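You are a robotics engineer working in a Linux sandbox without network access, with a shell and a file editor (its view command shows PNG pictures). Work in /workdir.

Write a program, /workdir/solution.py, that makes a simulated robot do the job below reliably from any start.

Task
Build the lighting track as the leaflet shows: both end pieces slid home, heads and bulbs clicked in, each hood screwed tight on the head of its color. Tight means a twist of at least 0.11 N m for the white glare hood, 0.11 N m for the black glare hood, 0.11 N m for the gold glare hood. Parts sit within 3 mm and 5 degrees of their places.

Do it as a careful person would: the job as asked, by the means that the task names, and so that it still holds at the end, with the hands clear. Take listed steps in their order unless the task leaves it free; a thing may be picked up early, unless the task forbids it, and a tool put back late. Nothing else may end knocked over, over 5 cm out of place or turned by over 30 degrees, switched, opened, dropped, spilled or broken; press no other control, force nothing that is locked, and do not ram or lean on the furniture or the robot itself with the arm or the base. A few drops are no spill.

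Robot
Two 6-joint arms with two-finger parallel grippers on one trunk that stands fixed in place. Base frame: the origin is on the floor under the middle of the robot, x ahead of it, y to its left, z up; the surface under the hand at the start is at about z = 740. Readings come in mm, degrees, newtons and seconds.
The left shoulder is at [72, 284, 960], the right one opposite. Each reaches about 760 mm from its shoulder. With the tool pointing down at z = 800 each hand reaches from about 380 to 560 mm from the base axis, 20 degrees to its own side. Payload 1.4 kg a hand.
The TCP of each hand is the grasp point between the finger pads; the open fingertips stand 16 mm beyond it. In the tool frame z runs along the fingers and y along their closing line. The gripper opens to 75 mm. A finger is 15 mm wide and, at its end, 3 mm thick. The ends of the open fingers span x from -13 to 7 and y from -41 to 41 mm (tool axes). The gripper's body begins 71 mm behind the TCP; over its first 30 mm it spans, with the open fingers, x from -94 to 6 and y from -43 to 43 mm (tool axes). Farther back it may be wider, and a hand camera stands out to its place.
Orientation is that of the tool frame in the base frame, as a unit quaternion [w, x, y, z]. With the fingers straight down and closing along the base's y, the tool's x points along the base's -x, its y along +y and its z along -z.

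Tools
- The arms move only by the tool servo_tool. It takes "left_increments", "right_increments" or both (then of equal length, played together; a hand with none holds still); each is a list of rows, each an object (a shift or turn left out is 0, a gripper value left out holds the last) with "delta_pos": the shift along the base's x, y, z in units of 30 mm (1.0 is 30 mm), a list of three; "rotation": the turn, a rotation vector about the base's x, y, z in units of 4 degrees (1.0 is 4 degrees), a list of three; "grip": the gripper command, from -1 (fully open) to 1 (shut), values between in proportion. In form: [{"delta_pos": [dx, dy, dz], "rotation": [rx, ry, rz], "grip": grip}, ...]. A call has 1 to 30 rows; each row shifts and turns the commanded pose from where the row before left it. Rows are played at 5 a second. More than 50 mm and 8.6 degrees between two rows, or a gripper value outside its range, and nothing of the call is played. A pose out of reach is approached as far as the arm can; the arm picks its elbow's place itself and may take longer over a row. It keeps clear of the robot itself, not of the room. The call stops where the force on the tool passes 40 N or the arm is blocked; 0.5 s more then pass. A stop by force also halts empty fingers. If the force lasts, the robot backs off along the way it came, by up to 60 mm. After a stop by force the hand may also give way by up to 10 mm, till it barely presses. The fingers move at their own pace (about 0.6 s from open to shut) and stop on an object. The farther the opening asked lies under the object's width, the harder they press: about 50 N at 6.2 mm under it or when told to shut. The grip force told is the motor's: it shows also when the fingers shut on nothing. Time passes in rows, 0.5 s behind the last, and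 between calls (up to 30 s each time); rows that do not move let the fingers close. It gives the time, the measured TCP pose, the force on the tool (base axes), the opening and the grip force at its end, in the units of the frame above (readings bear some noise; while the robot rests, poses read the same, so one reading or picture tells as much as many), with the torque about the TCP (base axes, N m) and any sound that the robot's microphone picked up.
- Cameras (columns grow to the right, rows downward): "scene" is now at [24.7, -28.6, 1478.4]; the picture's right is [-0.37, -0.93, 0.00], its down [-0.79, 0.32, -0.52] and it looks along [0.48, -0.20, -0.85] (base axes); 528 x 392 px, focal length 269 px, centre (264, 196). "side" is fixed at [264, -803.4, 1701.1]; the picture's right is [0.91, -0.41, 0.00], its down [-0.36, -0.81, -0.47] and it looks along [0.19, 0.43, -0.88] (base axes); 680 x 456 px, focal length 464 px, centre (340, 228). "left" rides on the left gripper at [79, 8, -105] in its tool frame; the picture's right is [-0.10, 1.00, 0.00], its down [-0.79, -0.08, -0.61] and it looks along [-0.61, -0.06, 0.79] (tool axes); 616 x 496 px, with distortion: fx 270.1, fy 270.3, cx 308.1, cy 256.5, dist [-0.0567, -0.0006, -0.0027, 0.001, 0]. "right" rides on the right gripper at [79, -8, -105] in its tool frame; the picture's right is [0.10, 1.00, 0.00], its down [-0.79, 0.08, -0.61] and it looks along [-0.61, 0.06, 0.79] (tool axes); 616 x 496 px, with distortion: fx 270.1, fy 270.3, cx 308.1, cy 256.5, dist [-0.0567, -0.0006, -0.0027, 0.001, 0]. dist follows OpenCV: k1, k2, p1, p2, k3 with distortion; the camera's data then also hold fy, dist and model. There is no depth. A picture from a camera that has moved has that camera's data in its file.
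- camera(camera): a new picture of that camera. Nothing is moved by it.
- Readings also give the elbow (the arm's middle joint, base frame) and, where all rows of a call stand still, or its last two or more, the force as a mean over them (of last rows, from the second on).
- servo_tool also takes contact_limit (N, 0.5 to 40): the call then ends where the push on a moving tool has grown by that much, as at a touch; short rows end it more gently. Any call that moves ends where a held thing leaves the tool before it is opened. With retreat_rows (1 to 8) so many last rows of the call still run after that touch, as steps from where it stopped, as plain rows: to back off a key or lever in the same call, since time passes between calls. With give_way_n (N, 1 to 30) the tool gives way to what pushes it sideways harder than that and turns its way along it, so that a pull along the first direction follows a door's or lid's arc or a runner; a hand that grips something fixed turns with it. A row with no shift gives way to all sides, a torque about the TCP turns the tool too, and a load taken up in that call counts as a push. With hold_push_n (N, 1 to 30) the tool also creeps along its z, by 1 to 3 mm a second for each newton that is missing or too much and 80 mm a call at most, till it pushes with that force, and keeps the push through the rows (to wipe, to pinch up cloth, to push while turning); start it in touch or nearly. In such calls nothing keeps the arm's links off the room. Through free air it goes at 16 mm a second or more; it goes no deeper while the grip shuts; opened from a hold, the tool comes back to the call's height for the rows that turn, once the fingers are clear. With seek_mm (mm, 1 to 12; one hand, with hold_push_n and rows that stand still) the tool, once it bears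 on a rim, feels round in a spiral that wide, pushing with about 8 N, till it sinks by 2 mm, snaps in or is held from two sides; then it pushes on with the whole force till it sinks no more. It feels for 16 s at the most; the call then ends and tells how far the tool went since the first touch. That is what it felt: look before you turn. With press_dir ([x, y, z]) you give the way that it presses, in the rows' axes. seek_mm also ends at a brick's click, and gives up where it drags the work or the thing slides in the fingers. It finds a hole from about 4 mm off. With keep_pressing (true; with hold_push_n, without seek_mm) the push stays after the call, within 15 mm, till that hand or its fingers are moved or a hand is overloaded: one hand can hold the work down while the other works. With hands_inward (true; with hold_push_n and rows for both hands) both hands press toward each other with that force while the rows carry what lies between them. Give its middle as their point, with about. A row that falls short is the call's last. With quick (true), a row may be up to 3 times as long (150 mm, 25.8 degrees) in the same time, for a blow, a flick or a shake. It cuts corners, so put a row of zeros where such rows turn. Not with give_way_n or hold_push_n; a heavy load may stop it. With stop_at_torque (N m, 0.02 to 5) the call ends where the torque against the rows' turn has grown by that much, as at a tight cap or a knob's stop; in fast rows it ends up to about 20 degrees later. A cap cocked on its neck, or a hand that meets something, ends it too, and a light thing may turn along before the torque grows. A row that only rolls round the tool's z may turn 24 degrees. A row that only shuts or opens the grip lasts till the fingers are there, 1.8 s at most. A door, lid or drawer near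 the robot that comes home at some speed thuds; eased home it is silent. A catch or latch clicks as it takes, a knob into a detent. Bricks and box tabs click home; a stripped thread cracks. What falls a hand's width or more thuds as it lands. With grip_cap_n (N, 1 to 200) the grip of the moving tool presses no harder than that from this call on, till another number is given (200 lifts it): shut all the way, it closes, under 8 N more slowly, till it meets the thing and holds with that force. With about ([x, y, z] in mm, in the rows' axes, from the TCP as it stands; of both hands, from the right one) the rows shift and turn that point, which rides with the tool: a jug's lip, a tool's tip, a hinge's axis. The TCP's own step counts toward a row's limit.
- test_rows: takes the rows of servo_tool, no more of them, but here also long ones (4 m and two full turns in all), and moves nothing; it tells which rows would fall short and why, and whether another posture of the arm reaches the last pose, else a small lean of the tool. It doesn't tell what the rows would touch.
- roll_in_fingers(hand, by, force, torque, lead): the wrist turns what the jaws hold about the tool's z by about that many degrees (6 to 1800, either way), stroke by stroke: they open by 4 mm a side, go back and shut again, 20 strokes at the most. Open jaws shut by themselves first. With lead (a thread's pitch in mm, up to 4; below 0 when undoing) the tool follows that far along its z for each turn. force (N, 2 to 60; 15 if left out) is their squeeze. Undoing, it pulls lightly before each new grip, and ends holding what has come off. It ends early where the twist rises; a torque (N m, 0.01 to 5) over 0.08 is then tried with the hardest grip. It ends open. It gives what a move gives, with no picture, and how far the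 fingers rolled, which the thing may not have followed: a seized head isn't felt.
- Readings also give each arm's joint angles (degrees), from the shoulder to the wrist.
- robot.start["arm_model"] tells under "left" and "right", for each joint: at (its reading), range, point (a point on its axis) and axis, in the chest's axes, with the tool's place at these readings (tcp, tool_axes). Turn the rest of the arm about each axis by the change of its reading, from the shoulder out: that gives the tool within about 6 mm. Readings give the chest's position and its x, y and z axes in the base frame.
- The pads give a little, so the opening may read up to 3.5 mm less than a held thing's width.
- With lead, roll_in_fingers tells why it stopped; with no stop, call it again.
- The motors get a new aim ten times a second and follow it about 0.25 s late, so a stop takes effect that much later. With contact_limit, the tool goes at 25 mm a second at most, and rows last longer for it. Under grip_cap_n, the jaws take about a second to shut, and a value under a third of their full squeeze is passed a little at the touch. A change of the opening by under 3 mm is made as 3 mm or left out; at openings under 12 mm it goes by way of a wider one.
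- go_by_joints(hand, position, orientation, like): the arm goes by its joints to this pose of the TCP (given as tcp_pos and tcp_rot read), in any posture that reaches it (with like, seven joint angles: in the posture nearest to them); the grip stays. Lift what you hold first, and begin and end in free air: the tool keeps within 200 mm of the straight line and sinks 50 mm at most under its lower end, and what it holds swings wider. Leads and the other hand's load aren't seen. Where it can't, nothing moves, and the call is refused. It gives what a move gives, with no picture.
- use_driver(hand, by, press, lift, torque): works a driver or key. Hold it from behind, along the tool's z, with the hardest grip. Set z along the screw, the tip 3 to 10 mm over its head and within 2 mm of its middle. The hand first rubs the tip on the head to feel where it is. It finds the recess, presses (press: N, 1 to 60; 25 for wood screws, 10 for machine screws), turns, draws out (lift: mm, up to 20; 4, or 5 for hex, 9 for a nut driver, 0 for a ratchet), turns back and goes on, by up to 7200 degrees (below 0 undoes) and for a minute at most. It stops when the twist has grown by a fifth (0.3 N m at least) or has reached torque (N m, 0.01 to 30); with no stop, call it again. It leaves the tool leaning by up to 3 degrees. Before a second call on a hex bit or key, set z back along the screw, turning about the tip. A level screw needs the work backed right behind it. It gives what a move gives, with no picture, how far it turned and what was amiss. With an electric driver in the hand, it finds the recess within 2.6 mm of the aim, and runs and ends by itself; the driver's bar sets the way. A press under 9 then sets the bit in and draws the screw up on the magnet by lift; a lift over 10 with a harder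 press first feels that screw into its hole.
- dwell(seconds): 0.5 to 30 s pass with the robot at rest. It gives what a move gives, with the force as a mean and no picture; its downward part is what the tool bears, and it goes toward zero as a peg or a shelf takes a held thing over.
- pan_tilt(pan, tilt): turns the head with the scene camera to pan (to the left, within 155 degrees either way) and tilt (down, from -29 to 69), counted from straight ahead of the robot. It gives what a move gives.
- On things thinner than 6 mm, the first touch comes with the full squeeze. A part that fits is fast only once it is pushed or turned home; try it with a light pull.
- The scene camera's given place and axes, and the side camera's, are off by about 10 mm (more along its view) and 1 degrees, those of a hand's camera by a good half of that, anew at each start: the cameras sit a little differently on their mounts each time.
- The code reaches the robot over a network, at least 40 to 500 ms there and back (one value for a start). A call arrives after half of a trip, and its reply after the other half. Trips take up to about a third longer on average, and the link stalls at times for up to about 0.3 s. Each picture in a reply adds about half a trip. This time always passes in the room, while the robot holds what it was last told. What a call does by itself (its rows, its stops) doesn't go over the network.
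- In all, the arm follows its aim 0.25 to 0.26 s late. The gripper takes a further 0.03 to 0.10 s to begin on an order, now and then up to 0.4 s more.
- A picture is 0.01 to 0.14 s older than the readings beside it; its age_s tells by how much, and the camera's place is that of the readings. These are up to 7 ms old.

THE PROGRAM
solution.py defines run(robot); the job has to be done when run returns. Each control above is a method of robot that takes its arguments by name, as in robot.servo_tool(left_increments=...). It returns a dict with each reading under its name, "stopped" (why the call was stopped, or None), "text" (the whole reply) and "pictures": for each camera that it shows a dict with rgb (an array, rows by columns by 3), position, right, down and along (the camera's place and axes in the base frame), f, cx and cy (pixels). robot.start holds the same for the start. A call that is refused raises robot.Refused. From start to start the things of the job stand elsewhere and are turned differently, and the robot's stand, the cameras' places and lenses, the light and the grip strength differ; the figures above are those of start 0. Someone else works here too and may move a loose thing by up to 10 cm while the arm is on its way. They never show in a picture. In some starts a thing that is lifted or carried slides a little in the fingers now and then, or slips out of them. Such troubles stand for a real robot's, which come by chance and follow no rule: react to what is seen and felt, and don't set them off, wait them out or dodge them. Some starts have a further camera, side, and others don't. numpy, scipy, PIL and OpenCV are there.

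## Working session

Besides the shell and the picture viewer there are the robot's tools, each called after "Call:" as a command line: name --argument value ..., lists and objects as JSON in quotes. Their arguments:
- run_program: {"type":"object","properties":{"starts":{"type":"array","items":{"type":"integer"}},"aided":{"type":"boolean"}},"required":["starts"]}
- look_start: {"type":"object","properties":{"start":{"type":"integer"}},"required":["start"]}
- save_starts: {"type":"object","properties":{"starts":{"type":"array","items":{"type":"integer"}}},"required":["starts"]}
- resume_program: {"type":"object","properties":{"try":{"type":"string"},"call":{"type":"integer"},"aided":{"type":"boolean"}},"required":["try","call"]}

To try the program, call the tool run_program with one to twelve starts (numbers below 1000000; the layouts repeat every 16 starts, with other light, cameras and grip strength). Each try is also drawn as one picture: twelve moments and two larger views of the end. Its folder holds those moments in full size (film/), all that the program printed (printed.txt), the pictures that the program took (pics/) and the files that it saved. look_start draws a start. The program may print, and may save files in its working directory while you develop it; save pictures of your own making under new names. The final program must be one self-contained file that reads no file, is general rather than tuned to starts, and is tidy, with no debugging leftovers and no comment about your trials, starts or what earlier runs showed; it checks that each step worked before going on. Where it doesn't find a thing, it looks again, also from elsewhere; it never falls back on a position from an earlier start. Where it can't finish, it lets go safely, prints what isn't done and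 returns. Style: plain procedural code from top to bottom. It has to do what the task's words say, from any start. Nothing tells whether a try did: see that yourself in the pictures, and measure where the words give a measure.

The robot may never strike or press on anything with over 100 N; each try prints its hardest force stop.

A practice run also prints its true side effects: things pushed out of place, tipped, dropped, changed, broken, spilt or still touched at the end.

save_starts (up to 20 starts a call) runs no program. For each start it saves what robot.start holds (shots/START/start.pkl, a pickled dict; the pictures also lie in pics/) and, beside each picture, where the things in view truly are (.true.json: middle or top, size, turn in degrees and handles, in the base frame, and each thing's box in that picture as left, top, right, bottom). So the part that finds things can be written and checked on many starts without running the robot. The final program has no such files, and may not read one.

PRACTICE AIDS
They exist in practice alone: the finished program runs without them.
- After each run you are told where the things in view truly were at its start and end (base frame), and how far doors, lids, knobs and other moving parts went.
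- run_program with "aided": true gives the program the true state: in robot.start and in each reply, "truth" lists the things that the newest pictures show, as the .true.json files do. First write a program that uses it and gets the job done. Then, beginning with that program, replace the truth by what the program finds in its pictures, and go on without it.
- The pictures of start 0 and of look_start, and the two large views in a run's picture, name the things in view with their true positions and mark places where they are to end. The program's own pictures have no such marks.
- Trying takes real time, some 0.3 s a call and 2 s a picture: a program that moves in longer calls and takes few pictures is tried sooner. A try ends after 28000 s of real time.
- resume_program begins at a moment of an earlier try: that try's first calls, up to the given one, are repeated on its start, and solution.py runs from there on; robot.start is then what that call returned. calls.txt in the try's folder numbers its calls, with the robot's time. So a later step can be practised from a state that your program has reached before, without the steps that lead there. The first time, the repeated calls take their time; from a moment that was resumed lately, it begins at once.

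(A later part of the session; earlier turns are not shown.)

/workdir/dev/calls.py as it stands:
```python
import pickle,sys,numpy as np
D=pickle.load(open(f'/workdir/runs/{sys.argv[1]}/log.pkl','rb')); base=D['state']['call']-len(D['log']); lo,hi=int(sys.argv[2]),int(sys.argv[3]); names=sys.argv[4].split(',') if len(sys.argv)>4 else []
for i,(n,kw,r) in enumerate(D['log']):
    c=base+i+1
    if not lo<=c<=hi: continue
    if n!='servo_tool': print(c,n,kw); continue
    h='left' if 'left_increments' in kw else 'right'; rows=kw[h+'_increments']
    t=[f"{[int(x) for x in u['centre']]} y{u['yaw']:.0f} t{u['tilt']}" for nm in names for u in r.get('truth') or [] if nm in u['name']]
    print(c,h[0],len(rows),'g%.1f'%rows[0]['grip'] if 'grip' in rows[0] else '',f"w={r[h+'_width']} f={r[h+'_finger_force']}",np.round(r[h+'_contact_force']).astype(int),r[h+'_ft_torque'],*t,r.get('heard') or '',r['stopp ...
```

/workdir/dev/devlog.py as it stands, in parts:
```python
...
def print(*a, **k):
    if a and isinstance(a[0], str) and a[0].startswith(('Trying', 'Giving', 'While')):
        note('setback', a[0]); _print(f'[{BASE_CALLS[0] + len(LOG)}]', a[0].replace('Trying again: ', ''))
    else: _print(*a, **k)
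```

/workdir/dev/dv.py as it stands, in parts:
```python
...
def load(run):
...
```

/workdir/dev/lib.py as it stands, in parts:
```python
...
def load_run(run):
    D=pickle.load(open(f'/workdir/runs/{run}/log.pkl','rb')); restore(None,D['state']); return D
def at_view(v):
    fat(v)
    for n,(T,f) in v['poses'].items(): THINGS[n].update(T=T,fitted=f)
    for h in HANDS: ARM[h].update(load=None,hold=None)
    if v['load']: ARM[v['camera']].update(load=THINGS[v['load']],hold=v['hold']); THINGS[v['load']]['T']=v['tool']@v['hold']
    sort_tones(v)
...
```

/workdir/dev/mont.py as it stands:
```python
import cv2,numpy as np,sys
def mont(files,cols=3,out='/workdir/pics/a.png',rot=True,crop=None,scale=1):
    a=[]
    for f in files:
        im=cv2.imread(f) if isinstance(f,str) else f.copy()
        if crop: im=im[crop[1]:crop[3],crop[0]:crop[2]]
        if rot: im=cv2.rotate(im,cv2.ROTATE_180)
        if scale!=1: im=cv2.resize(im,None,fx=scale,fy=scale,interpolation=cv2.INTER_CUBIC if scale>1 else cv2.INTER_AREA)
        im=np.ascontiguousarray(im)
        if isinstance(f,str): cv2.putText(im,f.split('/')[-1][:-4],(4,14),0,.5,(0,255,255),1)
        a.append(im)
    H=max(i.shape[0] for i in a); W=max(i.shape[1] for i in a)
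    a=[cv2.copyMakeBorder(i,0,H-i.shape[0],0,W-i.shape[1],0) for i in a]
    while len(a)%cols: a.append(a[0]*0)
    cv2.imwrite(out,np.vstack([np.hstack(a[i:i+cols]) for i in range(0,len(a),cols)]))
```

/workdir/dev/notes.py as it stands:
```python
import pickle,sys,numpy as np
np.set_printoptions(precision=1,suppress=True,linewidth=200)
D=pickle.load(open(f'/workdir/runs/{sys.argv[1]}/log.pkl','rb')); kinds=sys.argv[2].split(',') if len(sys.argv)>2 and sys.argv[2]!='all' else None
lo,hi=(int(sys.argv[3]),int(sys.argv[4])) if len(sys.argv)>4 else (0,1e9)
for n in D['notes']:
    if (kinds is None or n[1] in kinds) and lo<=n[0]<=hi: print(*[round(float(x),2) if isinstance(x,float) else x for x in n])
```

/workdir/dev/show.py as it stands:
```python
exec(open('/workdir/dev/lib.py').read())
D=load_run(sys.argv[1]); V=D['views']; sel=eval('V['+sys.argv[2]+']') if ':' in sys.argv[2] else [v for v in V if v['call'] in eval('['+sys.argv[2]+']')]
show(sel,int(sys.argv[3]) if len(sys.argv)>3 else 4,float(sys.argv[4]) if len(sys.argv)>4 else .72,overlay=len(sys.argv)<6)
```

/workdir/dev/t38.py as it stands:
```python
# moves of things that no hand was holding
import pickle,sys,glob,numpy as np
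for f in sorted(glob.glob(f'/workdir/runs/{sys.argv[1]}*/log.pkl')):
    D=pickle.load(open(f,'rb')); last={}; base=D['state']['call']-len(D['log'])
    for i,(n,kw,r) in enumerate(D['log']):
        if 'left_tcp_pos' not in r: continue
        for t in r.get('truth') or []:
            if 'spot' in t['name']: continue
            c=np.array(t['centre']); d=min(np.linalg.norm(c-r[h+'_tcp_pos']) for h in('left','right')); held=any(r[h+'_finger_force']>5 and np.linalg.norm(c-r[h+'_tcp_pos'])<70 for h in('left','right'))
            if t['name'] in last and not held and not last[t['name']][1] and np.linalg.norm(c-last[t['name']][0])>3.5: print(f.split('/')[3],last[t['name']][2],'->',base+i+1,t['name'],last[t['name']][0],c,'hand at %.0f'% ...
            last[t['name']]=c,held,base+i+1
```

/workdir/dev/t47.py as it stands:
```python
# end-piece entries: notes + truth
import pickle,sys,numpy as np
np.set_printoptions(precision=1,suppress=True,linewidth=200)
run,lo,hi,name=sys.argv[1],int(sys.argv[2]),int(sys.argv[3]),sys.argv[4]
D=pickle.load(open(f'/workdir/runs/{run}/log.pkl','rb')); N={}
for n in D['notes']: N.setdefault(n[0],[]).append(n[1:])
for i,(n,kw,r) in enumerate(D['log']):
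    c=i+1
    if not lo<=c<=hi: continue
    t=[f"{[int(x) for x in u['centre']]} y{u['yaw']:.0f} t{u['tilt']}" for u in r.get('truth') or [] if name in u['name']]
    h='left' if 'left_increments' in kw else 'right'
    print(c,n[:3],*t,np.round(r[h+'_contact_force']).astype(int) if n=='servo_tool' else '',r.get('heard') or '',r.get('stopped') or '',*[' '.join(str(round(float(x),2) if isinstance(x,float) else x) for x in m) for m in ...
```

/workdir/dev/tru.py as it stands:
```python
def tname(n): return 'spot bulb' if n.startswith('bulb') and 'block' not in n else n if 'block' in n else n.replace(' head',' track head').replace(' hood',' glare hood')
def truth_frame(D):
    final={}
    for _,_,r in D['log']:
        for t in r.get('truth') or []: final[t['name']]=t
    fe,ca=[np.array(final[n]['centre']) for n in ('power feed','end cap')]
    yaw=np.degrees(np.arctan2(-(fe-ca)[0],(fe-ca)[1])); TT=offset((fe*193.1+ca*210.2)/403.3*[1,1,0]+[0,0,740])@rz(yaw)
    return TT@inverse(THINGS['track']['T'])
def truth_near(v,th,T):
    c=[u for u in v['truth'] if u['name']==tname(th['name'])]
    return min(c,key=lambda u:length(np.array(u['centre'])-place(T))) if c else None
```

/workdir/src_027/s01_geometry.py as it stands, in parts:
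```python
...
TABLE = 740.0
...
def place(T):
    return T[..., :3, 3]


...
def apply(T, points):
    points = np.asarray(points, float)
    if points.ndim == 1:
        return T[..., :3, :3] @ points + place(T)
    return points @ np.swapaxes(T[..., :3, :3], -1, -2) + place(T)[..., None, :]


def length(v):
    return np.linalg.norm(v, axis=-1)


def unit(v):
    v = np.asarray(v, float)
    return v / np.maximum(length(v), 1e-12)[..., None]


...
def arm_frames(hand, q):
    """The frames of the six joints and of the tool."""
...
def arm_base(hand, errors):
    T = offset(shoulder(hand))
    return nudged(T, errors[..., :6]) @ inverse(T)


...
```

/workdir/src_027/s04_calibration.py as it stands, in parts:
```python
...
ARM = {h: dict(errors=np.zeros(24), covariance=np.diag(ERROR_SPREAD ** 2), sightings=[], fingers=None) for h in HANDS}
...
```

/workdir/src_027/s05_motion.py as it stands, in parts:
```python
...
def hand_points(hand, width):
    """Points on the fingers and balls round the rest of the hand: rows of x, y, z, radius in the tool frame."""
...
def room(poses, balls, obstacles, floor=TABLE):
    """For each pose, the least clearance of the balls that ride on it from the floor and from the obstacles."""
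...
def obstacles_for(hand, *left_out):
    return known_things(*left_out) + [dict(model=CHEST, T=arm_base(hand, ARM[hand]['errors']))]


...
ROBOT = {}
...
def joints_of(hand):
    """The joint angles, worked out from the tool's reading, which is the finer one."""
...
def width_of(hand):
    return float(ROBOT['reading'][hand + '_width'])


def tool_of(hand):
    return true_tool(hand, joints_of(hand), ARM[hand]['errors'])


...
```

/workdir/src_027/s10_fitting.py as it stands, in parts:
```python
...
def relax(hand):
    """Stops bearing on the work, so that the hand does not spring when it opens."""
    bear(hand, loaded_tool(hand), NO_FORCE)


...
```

```bash
cd /workdir; cat > dev/t49.py <<'EOF'
exec(open('/workdir/dev/lib.py').read())
for run,calls in eval(sys.argv[1]):
    D=load_run(run)
    for c in calls:
        v=[v for v in D['views'] if v['call']<=c][-1]; at_view(v); n,kw,r=D['log'][c-1]; ROBOT['reading']=r; h=v['camera']
        T=tool_of(h); F=np.array(r[h+'_contact_force']); tq=np.array(r[h+'_ft_torque'])*1000
        P=hand_points(h,width_of(h)); X=apply(T,P[:,:3]); low=X[:,2]-P[:,3]-TABLE; i=low.argmin()
        print(run,c,'q',joints_of(h).round(),'tcp',place(T).round(),'z',T[:3,2].round(2),'y',T[:3,1].round(2),'F',F.round(),'lowest',low[i].round(1),P[i].round())
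        print('    ',[(o.get('name'),float(round(room(T[None],P,[o],0)[0],1))) for o in obstacles_for(h) if room(T[None],P,[o],0)[0]<20], 'wrist',room((arm_base(h,ARM[h]['errors'])@arm_frames(h,joints_of(h))[3])[None],np.array([[0,0,0,45.],[0,0,-60,40]]),obstacles_for(h)))
        if length(F)>12:
            r0=np.cross(F,tq)/(F@F); 
            for z in (740,752,772):
                p=r0+unit(F)*(z-place(T)[2]-r0[2])/unit(F)[2]; print('      contact at z',z,(p+place(T)).round(),'tool',(p@T[:3,:3]).round())
EOF
OMP_NUM_THREADS=1 python dev/t49.py "[('027_start10',[114]),('027_start11',[197,198,199,200]),('027_start5',[251,252,253,254,255]),('027_start12',[86])]"; python dev/calls.py 027_start5 245 262 "gold track head"; python dev/calls.py 027_start11 191 203 "black track head"; python dev/calls.py 027_start10 110 118 "white track head"
```

```text
027_start10 114 q [-22.  35. 157. -20.  43. 107.] tcp [330. 237. 778.] z [ 0.39 -0.65 -0.65] y [-0.86 -0.51  0.01] F [-11.   3.  22.] lowest 11.0 [-81. -63. -58.   3.]
     [('track', 15.9), ('white head', 6.5), (None, 14.8)] wrist [11.83]
      contact at z 740 [324. 356. 740.] tool [-97. -56. -55.]
      contact at z 752 [318. 357. 752.] tool [-91. -52. -67.]
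      contact at z 772 [308. 361. 772.] tool [-81. -44. -86.]
027_start11 197 q [  33.   33.  154.  -45.  113. -114.] tcp [395. 212. 781.] z [ 0.71  0.02 -0.7 ] y [ 0.48 -0.74  0.47] F [-3. -1.  4.] lowest 5.8 [-81. -63. -58.   3.]
     [('black head', 6.8)] wrist [18.11]
027_start11 198 q [  33.   33.  154.  -45.  113. -114.] tcp [394. 213. 781.] z [ 0.71  0.02 -0.7 ] y [ 0.49 -0.73  0.47] F [-8.  3. 14.] lowest 5.8 [-81. -63. -58.   3.]
     [('black head', 8.2)] wrist [18.33]
      contact at z 740 [266. 194. 740.] tool [-99. -68. -63.]
      contact at z 752 [259. 197. 752.] tool [-95. -68. -76.]
      contact at z 772 [247. 202. 772.] tool [-87. -68. -99.]
027_start11 199 q [  33.   33.  154.  -45.  113. -114.] tcp [394. 214. 780.] z [ 0.71  0.02 -0.7 ] y [ 0.49 -0.73  0.47] F [-11.   2.  29.] lowest 5.1 [-81. -63. -58.   3.]
     [('black head', 7.4)] wrist [17.7]
      contact at z 740 [274. 195. 740.] tool [-94. -64. -57.]
      contact at z 752 [270. 196. 752.] tool [-90. -61. -69.]
      contact at z 772 [262. 197. 772.] tool [-82. -57. -89.]
027_start11 200 q [  33.   33.  154.  -45.  113. -114.] tcp [394. 214. 780.] z [ 0.71  0.02 -0.7 ] y [ 0.49 -0.73  0.47] F [-11.   2.  31.] lowest 5.0 [-81. -63. -58.   3.]
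     [('black head', 7.2)] wrist [17.49]
      contact at z 740 [279. 195. 740.] tool [-93. -61. -54.]
      contact at z 752 [275. 195. 752.] tool [-88. -58. -66.]
      contact at z 772 [268. 197. 772.] tool [-80. -53. -85.]
027_start5 251 q [   2.   84.   28.   53.  141. -101.] tcp [663. 432. 814.] z [ 0.17  0.78 -0.61] y [ 0.98 -0.17  0.06] F [ 8. -1. -2.] lowest 38.0 [-81. -63. -58.   3.]
     [('head block', 16.0), ('bulb block', 16.1), ('gold head', 4.8)] wrist [40.]
027_start5 252 q [   2.   85.   26.   53.  140. -100.] tcp [660. 436. 804.] z [ 0.16  0.76 -0.63] y [ 0.99 -0.15  0.07] F [-7.  1. -2.] lowest 30.3 [-81. -63. -58.   3.]
     [('head block', 8.3), ('bulb block', 11.4), ('gold head', 1.7)] wrist [40.]
027_start5 253 q [   1.   85.   26.   53.  140. -100.] tcp [664. 438. 808.] z [ 0.17  0.76 -0.63] y [ 0.99 -0.15  0.09] F [ 6. -1.  2.] lowest 32.9 [-81. -63. -58.   3.]
     [('head block', 10.9), ('bulb block', 12.4), ('gold head', -0.3)] wrist [40.]
027_start5 254 q [   1.   85.   26.   53.  138. -100.] tcp [661. 440. 801.] z [ 0.16  0.75 -0.64] y [ 0.99 -0.14  0.08] F [-3. -2. 16.] lowest 28.8 [-81. -63. -58.   3.]
     [('head block', 6.8), ('bulb block', 9.9), ('gold head', 0.9)] wrist [40.]
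      contact at z 740 [612. 371. 740.] tool [-93. -43. -20.]
      contact at z 752 [610. 370. 752.] tool [-85. -44. -29.]
      contact at z 772 [607. 368. 772.] tool [-71. -45. -44.]
027_start5 255 q [   1.   85.   26.   53.  138. -100.] tcp [663. 439. 805.] z [ 0.17  0.75 -0.64] y [ 0.99 -0.15  0.09] F [-8. -1.  4.] lowest 32.0 [-81. -63. -58.   3.]
     [('head block', 10.0), ('bulb block', 11.8), ('gold head', -0.5)] wrist [40.]
027_start12 86 q [  2.  42. 122.  42. 113. -38.] tcp [262. 388. 764.] z [-0.42  0.41 -0.81] y [ 0.7   0.71 -0.01] F [-3. -6. 15.] lowest 7.9 [-5. 29. 16.  0.]
     [('track', 5.2), ('power feed', 8.7), ('gold head', 5.3)] wrist [40.]
      contact at z 740 [364. 362. 740.] tool [-87.  53. -34.]
      contact at z 752 [361. 357. 752.] tool [-82.  48. -44.]
      contact at z 772 [357. 350. 772.] tool [-72.  40. -62.]
245 camera {'camera': 'left'}
246 l 1 g-1.0 w=74.4 f=0.0 [ 0  0 -3] [-0.05, 0.0, -0.09] [641, 473, 766] y-6 t74  
247 l 24  w=74.4 f=0.1 [-9  0  1] [-0.11, -0.04, 0.01] [641, 473, 766] y-6 t74  
248 camera {'camera': 'left'}
249 l 9  w=74.4 f=0.1 [-11   0   3] [-0.05, 0.06, -0.07] [641, 473, 766] y-6 t74  
250 camera {'camera': 'left'}
251 l 8  w=74.4 f=0.1 [ 8 -1 -2] [0.04, 0.05, -0.01] [641, 473, 766] y-6 t74  stopped in row 8 (left hand): the force on the tool passed its limit at 41 N (the readings are from after the stop); the commanded pose is now the measured one
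252 l 11  w=74.4 f=0.1 [-7  1 -2] [0.09, 0.05, 0.01] [641, 473, 766] y-6 t74  stopped in row 10 (left hand): the force on the tool passed its limit at 42 N (the readings are from after the stop); the commanded pose is now the measured one
253 l 9  w=74.2 f=0.0 [ 6 -1  2] [-0.55, 0.28, 0.14] [641, 473, 766] y-6 t74  stopped in row 6 (left hand): the force on the tool passed its limit at 40 N (the readings are from after the stop); the commanded pose is now the measured one
254 l 10  w=74.0 f=0.0 [-3 -2 16] [-1.31, 0.83, 0.66] [641, 473, 766] y-6 t74  
255 l 5  w=74.2 f=0.1 [-8 -1  4] [-0.21, 0.07, 0.09] [641, 473, 766] y-6 t74  stopped in row 4 (left hand): the force on the tool passed its limit at 40 N (the readings are from after the stop); the commanded pose is now the measured one
256 l 1 g-1.0 w=74.2 f=0.0 [-8 -1  4] [-0.28, 0.09, 0.15] [641, 473, 766] y-6 t74  
257 l 8  w=74.4 f=0.0 [-6  2 -1] [-0.11, 0.01, -0.05] [641, 473, 766] y-6 t74  
258 l 1 g-1.0 w=74.4 f=0.0 [-6  1 -1] [-0.03, 0.0, -0.04] [641, 473, 766] y-6 t74  
259 l 12  w=74.4 f=0.1 [11  2  0] [0.05, 0.03, 0.08] [641, 473, 766] y-6 t74  
260 camera {'camera': 'left'}
261 l 8  w=74.4 f=0.0 [6 1 0] [-0.05, 0.06, -0.03] [641, 473, 766] y-6 t74  
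262 camera {'camera': 'left'}
191 camera {'camera': 'left'}
192 l 1 g-1.0 w=74.3 f=0.0 [ 2  0 -2] [-0.03, -0.04, -0.1] [422, 212, 766] y-65 t74  
193 l 26  w=74.3 f=0.1 [0 1 2] [-0.05, 0.11, 0.03] [422, 212, 766] y-65 t74  
194 camera {'camera': 'left'}
195 l 8  w=74.3 f=0.1 [-3  0  4] [0.04, 0.01, 0.13] [422, 212, 766] y-65 t74  
196 camera {'camera': 'left'}
197 l 8  w=74.2 f=0.1 [-3 -1  4] [-0.16, 1.18, 0.1] [422, 212, 766] y-65 t74  stopped in row 8 (left hand): the force on the tool passed its limit at 42 N (the readings are from after the stop); the commanded pose is now the measured one
198 l 6  w=74.2 f=0.0 [-8  3 14] [-0.31, 2.17, -0.27] [422, 212, 766] y-65 t74  
199 l 5  w=73.6 f=0.1 [-11   2  29] [-0.47, 3.97, -0.4] [422, 212, 766] y-65 t74  
200 l 5  w=73.6 f=0.0 [-11   2  31] [-0.57, 4.06, -0.31] [422, 212, 766] y-65 t74  
201 l 1 g-1.0 w=74.2 f=0.0 [-2 -1  4] [-0.16, 0.94, -0.04] [422, 212, 766] y-65 t74  
202 l 10  w=74.3 f=0.0 [ 3  0 -4] [-0.06, -0.02, -0.07] [422, 212, 766] y-65 t74  
203 l 1 g-1.0 w=74.3 f=0.1 [ 2 -1 -4] [-0.08, 0.05, -0.07] [422, 212, 766] y-65 t74  
110 l 5  w=75.1 f=0.0 [1 0 0] [0.11, 0.08, -0.05] [330, 218, 766] y-150 t74  
111 camera {'camera': 'left'}
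112 l 7  w=75.1 f=0.0 [0 1 3] [0.12, 0.04, -0.04] [330, 218, 766] y-150 t74  
113 camera {'camera': 'left'}
114 l 8  w=74.2 f=0.1 [-11   3  22] [2.64, 0.57, 1.38] [330, 218, 766] y-150 t74  
115 l 1 g1.0 w=57.7 f=52.7 [-8  3 11] [1.56, 0.43, 0.46] [331, 219, 766] y-151 t74  
116 l 10  w=57.7 f=53.0 [ 1 -1 -5] [0.07, 0.03, 0.04] [318, 237, 813] y-150 t73  
117 camera {'camera': 'left'}
118 l 30  w=57.7 f=52.3 [-6 -1 -2] [-0.07, 0.07, 0.01] [408, 379, 844] y91 t1  
```

```bash
cd /workdir; cat dev/t30.py dev/t29.py; OMP_NUM_THREADS=1 python dev/t30.py "[('027_start9',320),('027_start9',328),('027_start9',384),('027_start9',396),('027_start3',533),('027_start6',129)]"
```

```text
exec(open('/workdir/dev/lib.py').read())
ims=[]
for run,call in eval(sys.argv[1]):
    D=load_run(run); v=[v for v in D['views'] if v['call']<=call][-1]; at_view(v); h=v['camera']; th=THINGS[v['load']]
    mid=apply(inverse(v['hold']),[0,0,PAD]); mid[1]=0
    if th['kind'] not in('feed','cap'): mid[0]=0
    ARM[h]['pinch']=v.get('pinch',mid); print(measure_hold(h,v),between(v['hold'],ARM[h]['hold']),apply(v['hold'],ARM[h]['pinch']),v['width'])
    fing=dict(model=gripper_model(v['width']),T=v['tool'])
    for things in ([],[th,fing]):
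        ims.append(cv2.rotate(zoom(v,place(th['T']),things,h=70,s=3,gain=1.1),cv2.ROTATE_180))
mont(ims,4,rot=False)
# errors of the estimated pose of the held part relative to its home, against the truth
exec(open('/workdir/dev/lib.py').read()); exec(open('/workdir/dev/tru.py').read())
np.set_printoptions(precision=1,sign=' ')
import os

E=[]
for run in sys.argv[2:]:
    D=load_run(run); F=truth_frame(D); last=None
    for v in D['views']:
        if not v['load'] or sys.argv[1] not in v['load']: last=None; continue
        at_view(v); th=THINGS[v['load']]; home=nearest_home(th); h=v['camera']
        if last is None:
            G=inverse(v['hold']); mid=apply(G,[0,0,PAD])
            if th['kind'] in('feed','cap'): mid[1]=0
            else: mid[:2]=0
            ARM[h]['pinch']=v.get('pinch',mid)
        else: ARM[h]['hold']=last
        sup=measure_hold(h,v); last=ARM[h]['hold']
        if length(place(home)-place(th['T']))>75: continue
        C=local_shift(v,th); T=F@inverse(C)@th['T']
        u=truth_near(v,th,T)
        if not u: continue
        e=place(T)-u['centre']; y=np.degrees(np.arctan2(T[1,0],T[0,0])); dy=(y-u['yaw']+90)%180-90; dt=angle_between(T[:3,2],UP)-u['tilt']
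        E.append(np.r_[e,dy,dt])
        if not os.environ.get('Q'): print(run[4:],v['call'],h[0],th['name'],'sup %.2f'%sup,'err',e,'dyaw %.0f'%dy,'tilt %.0f/%d'%(angle_between(T[:3,2],UP),u['tilt']),'shift',apply(C,place(home))-place(home),'up %.0f'%(place(T)[2]-place(home)[2]),'see %.0f'%angle_between(place(th['T'])-place(v['T']),-th['T'][:3,2]))
np.set_printoptions(precision=2); print(len(E),'rms',np.sqrt(np.mean(np.square(E),0)),'max',np.abs(E).max(0))
0.8209727545204403 [-1.73  0.   -2.35  1.89 -4.11 -2.33] [1.19 0.   9.33] 57.4
0.8783830366794418 [-0.01  0.01 -0.03 -0.02 -0.06 -0.02] [ 0.7  -0.    7.73] 57.4
0.9115350040388696 [-0.52  0.03 -0.37 -2.14 -2.08  2.1 ] [1.05 0.03 6.94] 57.3
0.908660326998658 [-0.2  -0.01 -0.3  -2.15 -0.8   2.06] [1.03 0.07 7.1 ] 57.3
0.2691683433425259 [ 3.91 -0.41 10.93 -0.   -1.83  0.  ] [-0.69  0.    8.97] 55.0
0.36082869969057235 [ 0.48 -0.08 -1.73 -0.    0.    0.  ] [0.12 0.   9.17] 35.1
```

View /workdir/pics/a.png

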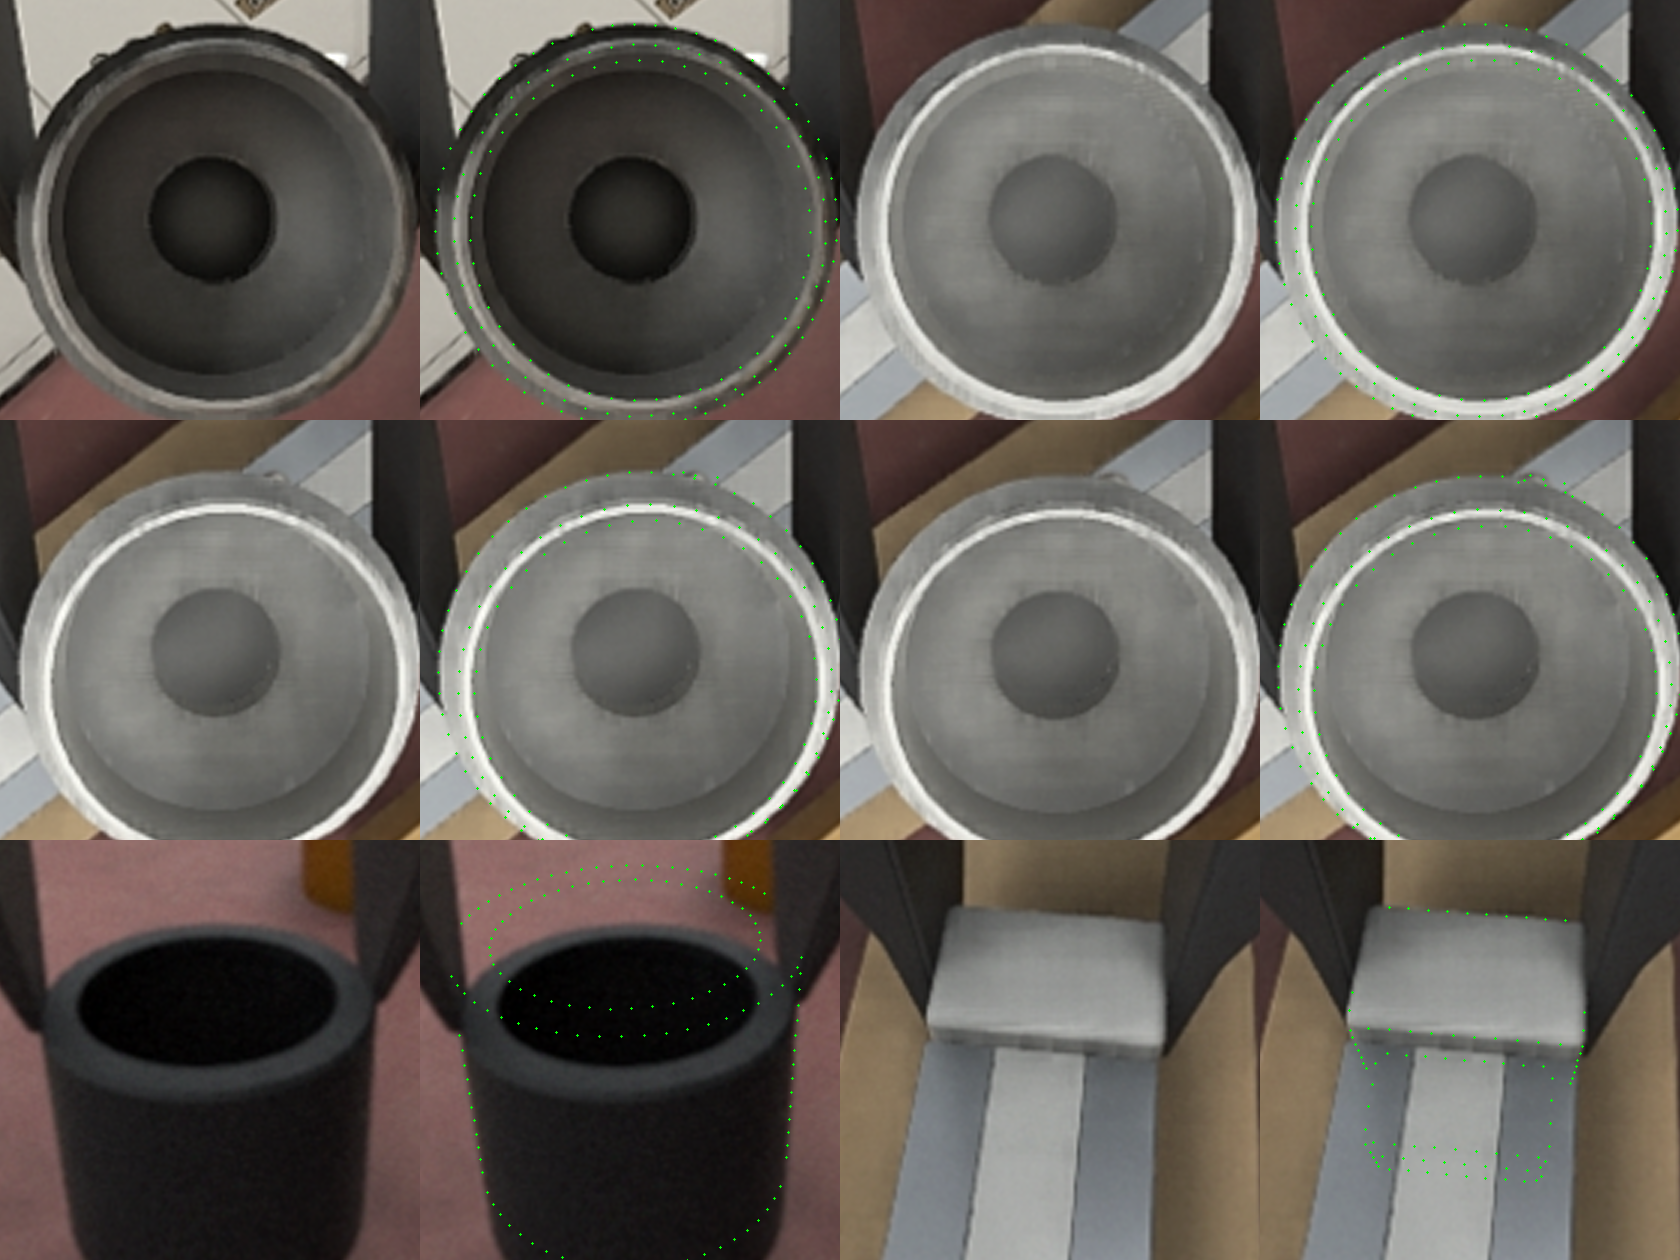

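```bash
cd /workdir
OMP_NUM_THREADS=1 python dev/t38.py 027 | cut -c1-200; python dev/notes.py 027_start1 leg,setback,hold 200 260;  python dev/notes.py 027_start2 leg,setback,hold 275 410; python dev/notes.py 027_start10 leg,setback,hold 200 270
```

```text
027_start1 515 -> 516 white track head [520.  26. 816.] [488.  22. 785.] hand at 101
027_start1 515 -> 516 white glare hood [520.  26. 880.] [426.  22. 773.] hand at 140
027_start1 583 -> 585 white glare hood [300. 473. 769.] [302. 477. 771.] hand at 17
027_start1 585 -> 586 white track head [331. 421. 768.] [333. 425. 767.] hand at 48
027_start1 585 -> 586 white glare hood [302. 477. 771.] [302. 480. 776.] hand at 17
027_start1 587 -> 588 white track head [331. 425. 768.] [330. 432. 768.] hand at 39
027_start1 587 -> 588 white glare hood [300. 480. 776.] [300. 487. 769.] hand at 25
027_start1 616 -> 617 white track head [663. -32. 775.] [651. -36. 769.] hand at 240
027_start1 616 -> 617 white glare hood [601. -21. 772.] [587. -38. 769.] hand at 203
027_start1 616 -> 617 bulb block [ 608. -215.  751.] [ 607. -219.  751.] hand at 326
027_start11 834 -> 835 gold glare hood [513. -38. 867.] [511. -44. 867.] hand at 17
027_start12 69 -> 70 power feed [227. 446. 753.] [270. 380. 753.] hand at 88
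027_start13 132 -> 133 white track head [309. 528. 766.] [313. 529. 766.] hand at 79
027_start3 669 -> 670 gold glare hood [ 307. -399.  763.] [ 244. -336.  763.] hand at 116
211 leg black head left 11.21 True 46.8
214 setback Trying again: the black head is not where it was.
232 leg black head left 8.56 True 42.85
235 setback Trying again: the black head is not where it was.
239 leg black head left 10.58 True 37.66
248 hold 0.82
255 leg black head right 1.36 False 39.0
275 leg black head right 4.99 False 31.64
288 hold 0.86
288 setback Trying again: no clear way.
298 leg black head right 1.42 False 29.0
308 hold 0.85
310 hold 0.79
316 hold 0.79
337 leg gold head left 9.37 True 23.26
347 hold 0.85
354 leg gold head right 1.36 False 39.0
368 hold 0.91
370 hold 0.89
376 hold 0.88
378 hold 0.87
401 leg bulb 1 right 0.43 False 20.0
404 setback Trying again: the bulb 1 is not where it was.
409 leg bulb 1 right 1.13 False 31.61
205 hold 0.8
208 hold 0.83
218 hold 0.79
239 leg bulb 1 left 0.03 False 0.0
242 setback Trying again: the bulb 1 is not where it was.
247 leg bulb 1 left 6.34 True 15.92
259 hold 0.54
267 leg bulb 1 left 1.13 False 31.6
```

```bash
cd /workdir; cat > dev/t50.py <<'EOF'
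# history of bulbs' truth
import pickle,sys,glob,numpy as np
for f in sorted(glob.glob(f'/workdir/runs/{sys.argv[1]}/log.pkl')):
    D=pickle.load(open(f,'rb')); seen=[]; print(f)
    for i,(n,kw,r) in enumerate(D['log']):
        for u in r.get('truth') or []:
            if u['name']=='spot bulb' and u['centre'][2]<775 and not any(np.linalg.norm(np.array(u['centre'])-s)<2.5 for s in seen):
                seen.append(np.array(u['centre'])); print('  ',i+1,u['centre'],u['tilt'],r.get('heard') or '')
EOF
python dev/t50.py 027_start10; python dev/t50.py 027_start2; OMP_NUM_THREADS=1 python dev/show.py 027_start10 "238,242,244,246,247,250" 3 .8; python dev/t47.py 027_start11 826 842 "gold"
```

```text
/workdir/runs/027_start10/log.pkl
   1 [597.0, 220.0, 765.0] 0 
   1 [502.0, 358.0, 765.0] 0 
   1 [213.0, 185.0, 765.0] 0 
   241 [578.0, 346.0, 759.0] 66 
   242 [575.0, 347.0, 759.0] 67 
   263 [237.0, 627.0, 764.0] 66 
   264 [236.0, 624.0, 759.0] 67 
   265 [234.0, 620.0, 759.0] 67 
/workdir/runs/027_start2/log.pkl
   1 [687.0, -246.0, 759.0] 67 
   1 [590.0, -529.0, 765.0] 0 
   1 [291.0, -215.0, 765.0] 0 
   403 [203.0, -245.0, 759.0] 67 
   468 [258.0, -464.0, 764.0] 66 
   469 [260.0, -465.0, 758.0] 66 
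826 ser [511, -40, 806] y89 t0 [511, -41, 866] y6 t0 [7 3 4]   twist 925.0 0.08 [-2.5  0.3 -1.3 -0.2 -0.3  0.5]
827 ser [511, -40, 806] y89 t0 [511, -40, 866] y-34 t0 [-3 -2  1]   twist 965.0 0.11 [-3.1  0.9 -2.  -0.6  0.2  0.8]
828 ser [511, -40, 806] y89 t1 [512, -40, 866] y-74 t1 [-4 -6  0]   twist 1005.0 0.1 [-2.1  2.6 -1.9 -0.5  0.7  0.9]
829 ser [511, -40, 806] y89 t1 [512, -40, 866] y-82 t1 [-6 -7  2]   twist 1013.0 0.06 [-1.6  2.8 -1.9 -0.6  0.9  0.7]
830 ser [511, -40, 806] y89 t1 [512, -40, 866] y-90 t1 [-6 -7  1]   twist 1021.0 0.07 [-1.6  3.  -1.7 -0.3  0.8  0.4]
831 ser [511, -40, 806] y89 t1 [512, -41, 866] y-98 t1 [-6 -6  1]   twist 1029.0 0.05 [-0.7  3.1 -1.6 -0.   0.9  0.7]
832 ser [511, -40, 806] y89 t1 [512, -40, 866] y-99 t1 [-1 -1  2]   twist 1030.0 0.08 [-0.5  3.5 -1.5 -0.1  0.9  0.2]
833 ser [512, -39, 807] y89 t2 [514, -38, 867] y-99 t2 [ -1  -3 -10]  
834 ser [512, -39, 807] y89 t1 [513, -38, 867] y-99 t1 [-2 -2  0]  
835 ser [511, -42, 807] y90 t2 [511, -44, 867] y-82 t2 [-9 -3 -2]  
836 ser [511, -42, 807] y90 t2 [511, -44, 867] y-82 t2 [-10  -3  -2]  
837 ser [511, -42, 807] y90 t2 [512, -44, 867] y-82 t2 [-10  -3   0]  
838 ser [511, -42, 807] y90 t2 [511, -44, 867] y-90 t2 [6 1 8]   twist 1038.0 0.05 [-1.3  0.4 -0.4  0.4 -0.   0.5]
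839 ser [511, -42, 807] y89 t2 [511, -44, 867] y-98 t2 [6 1 8]   twist 1046.0 0.07 [-1.4  0.9 -0.5  0.2  0.1  0.4]
840 ser [511, -42, 807] y89 t2 [511, -44, 867] y-106 t2 [6 2 8]   twist 1054.0 0.11 [-1.7  0.6 -0.7  0.4 -0.   0.3]
841 ser [511, -42, 806] y89 t2 [511, -43, 867] y-114 t2 [5 0 7]   twist 1062.0 0.11 [-1.5  1.  -0.9  0.3  0.1  0.4]
842 ser [511, -41, 806] y89 t2 [510, -43, 867] y-122 t2 [5 1 7]   twist 1070.0 0.05 [-1.1  0.8 -1.   0.3  0.3  0.4]
```

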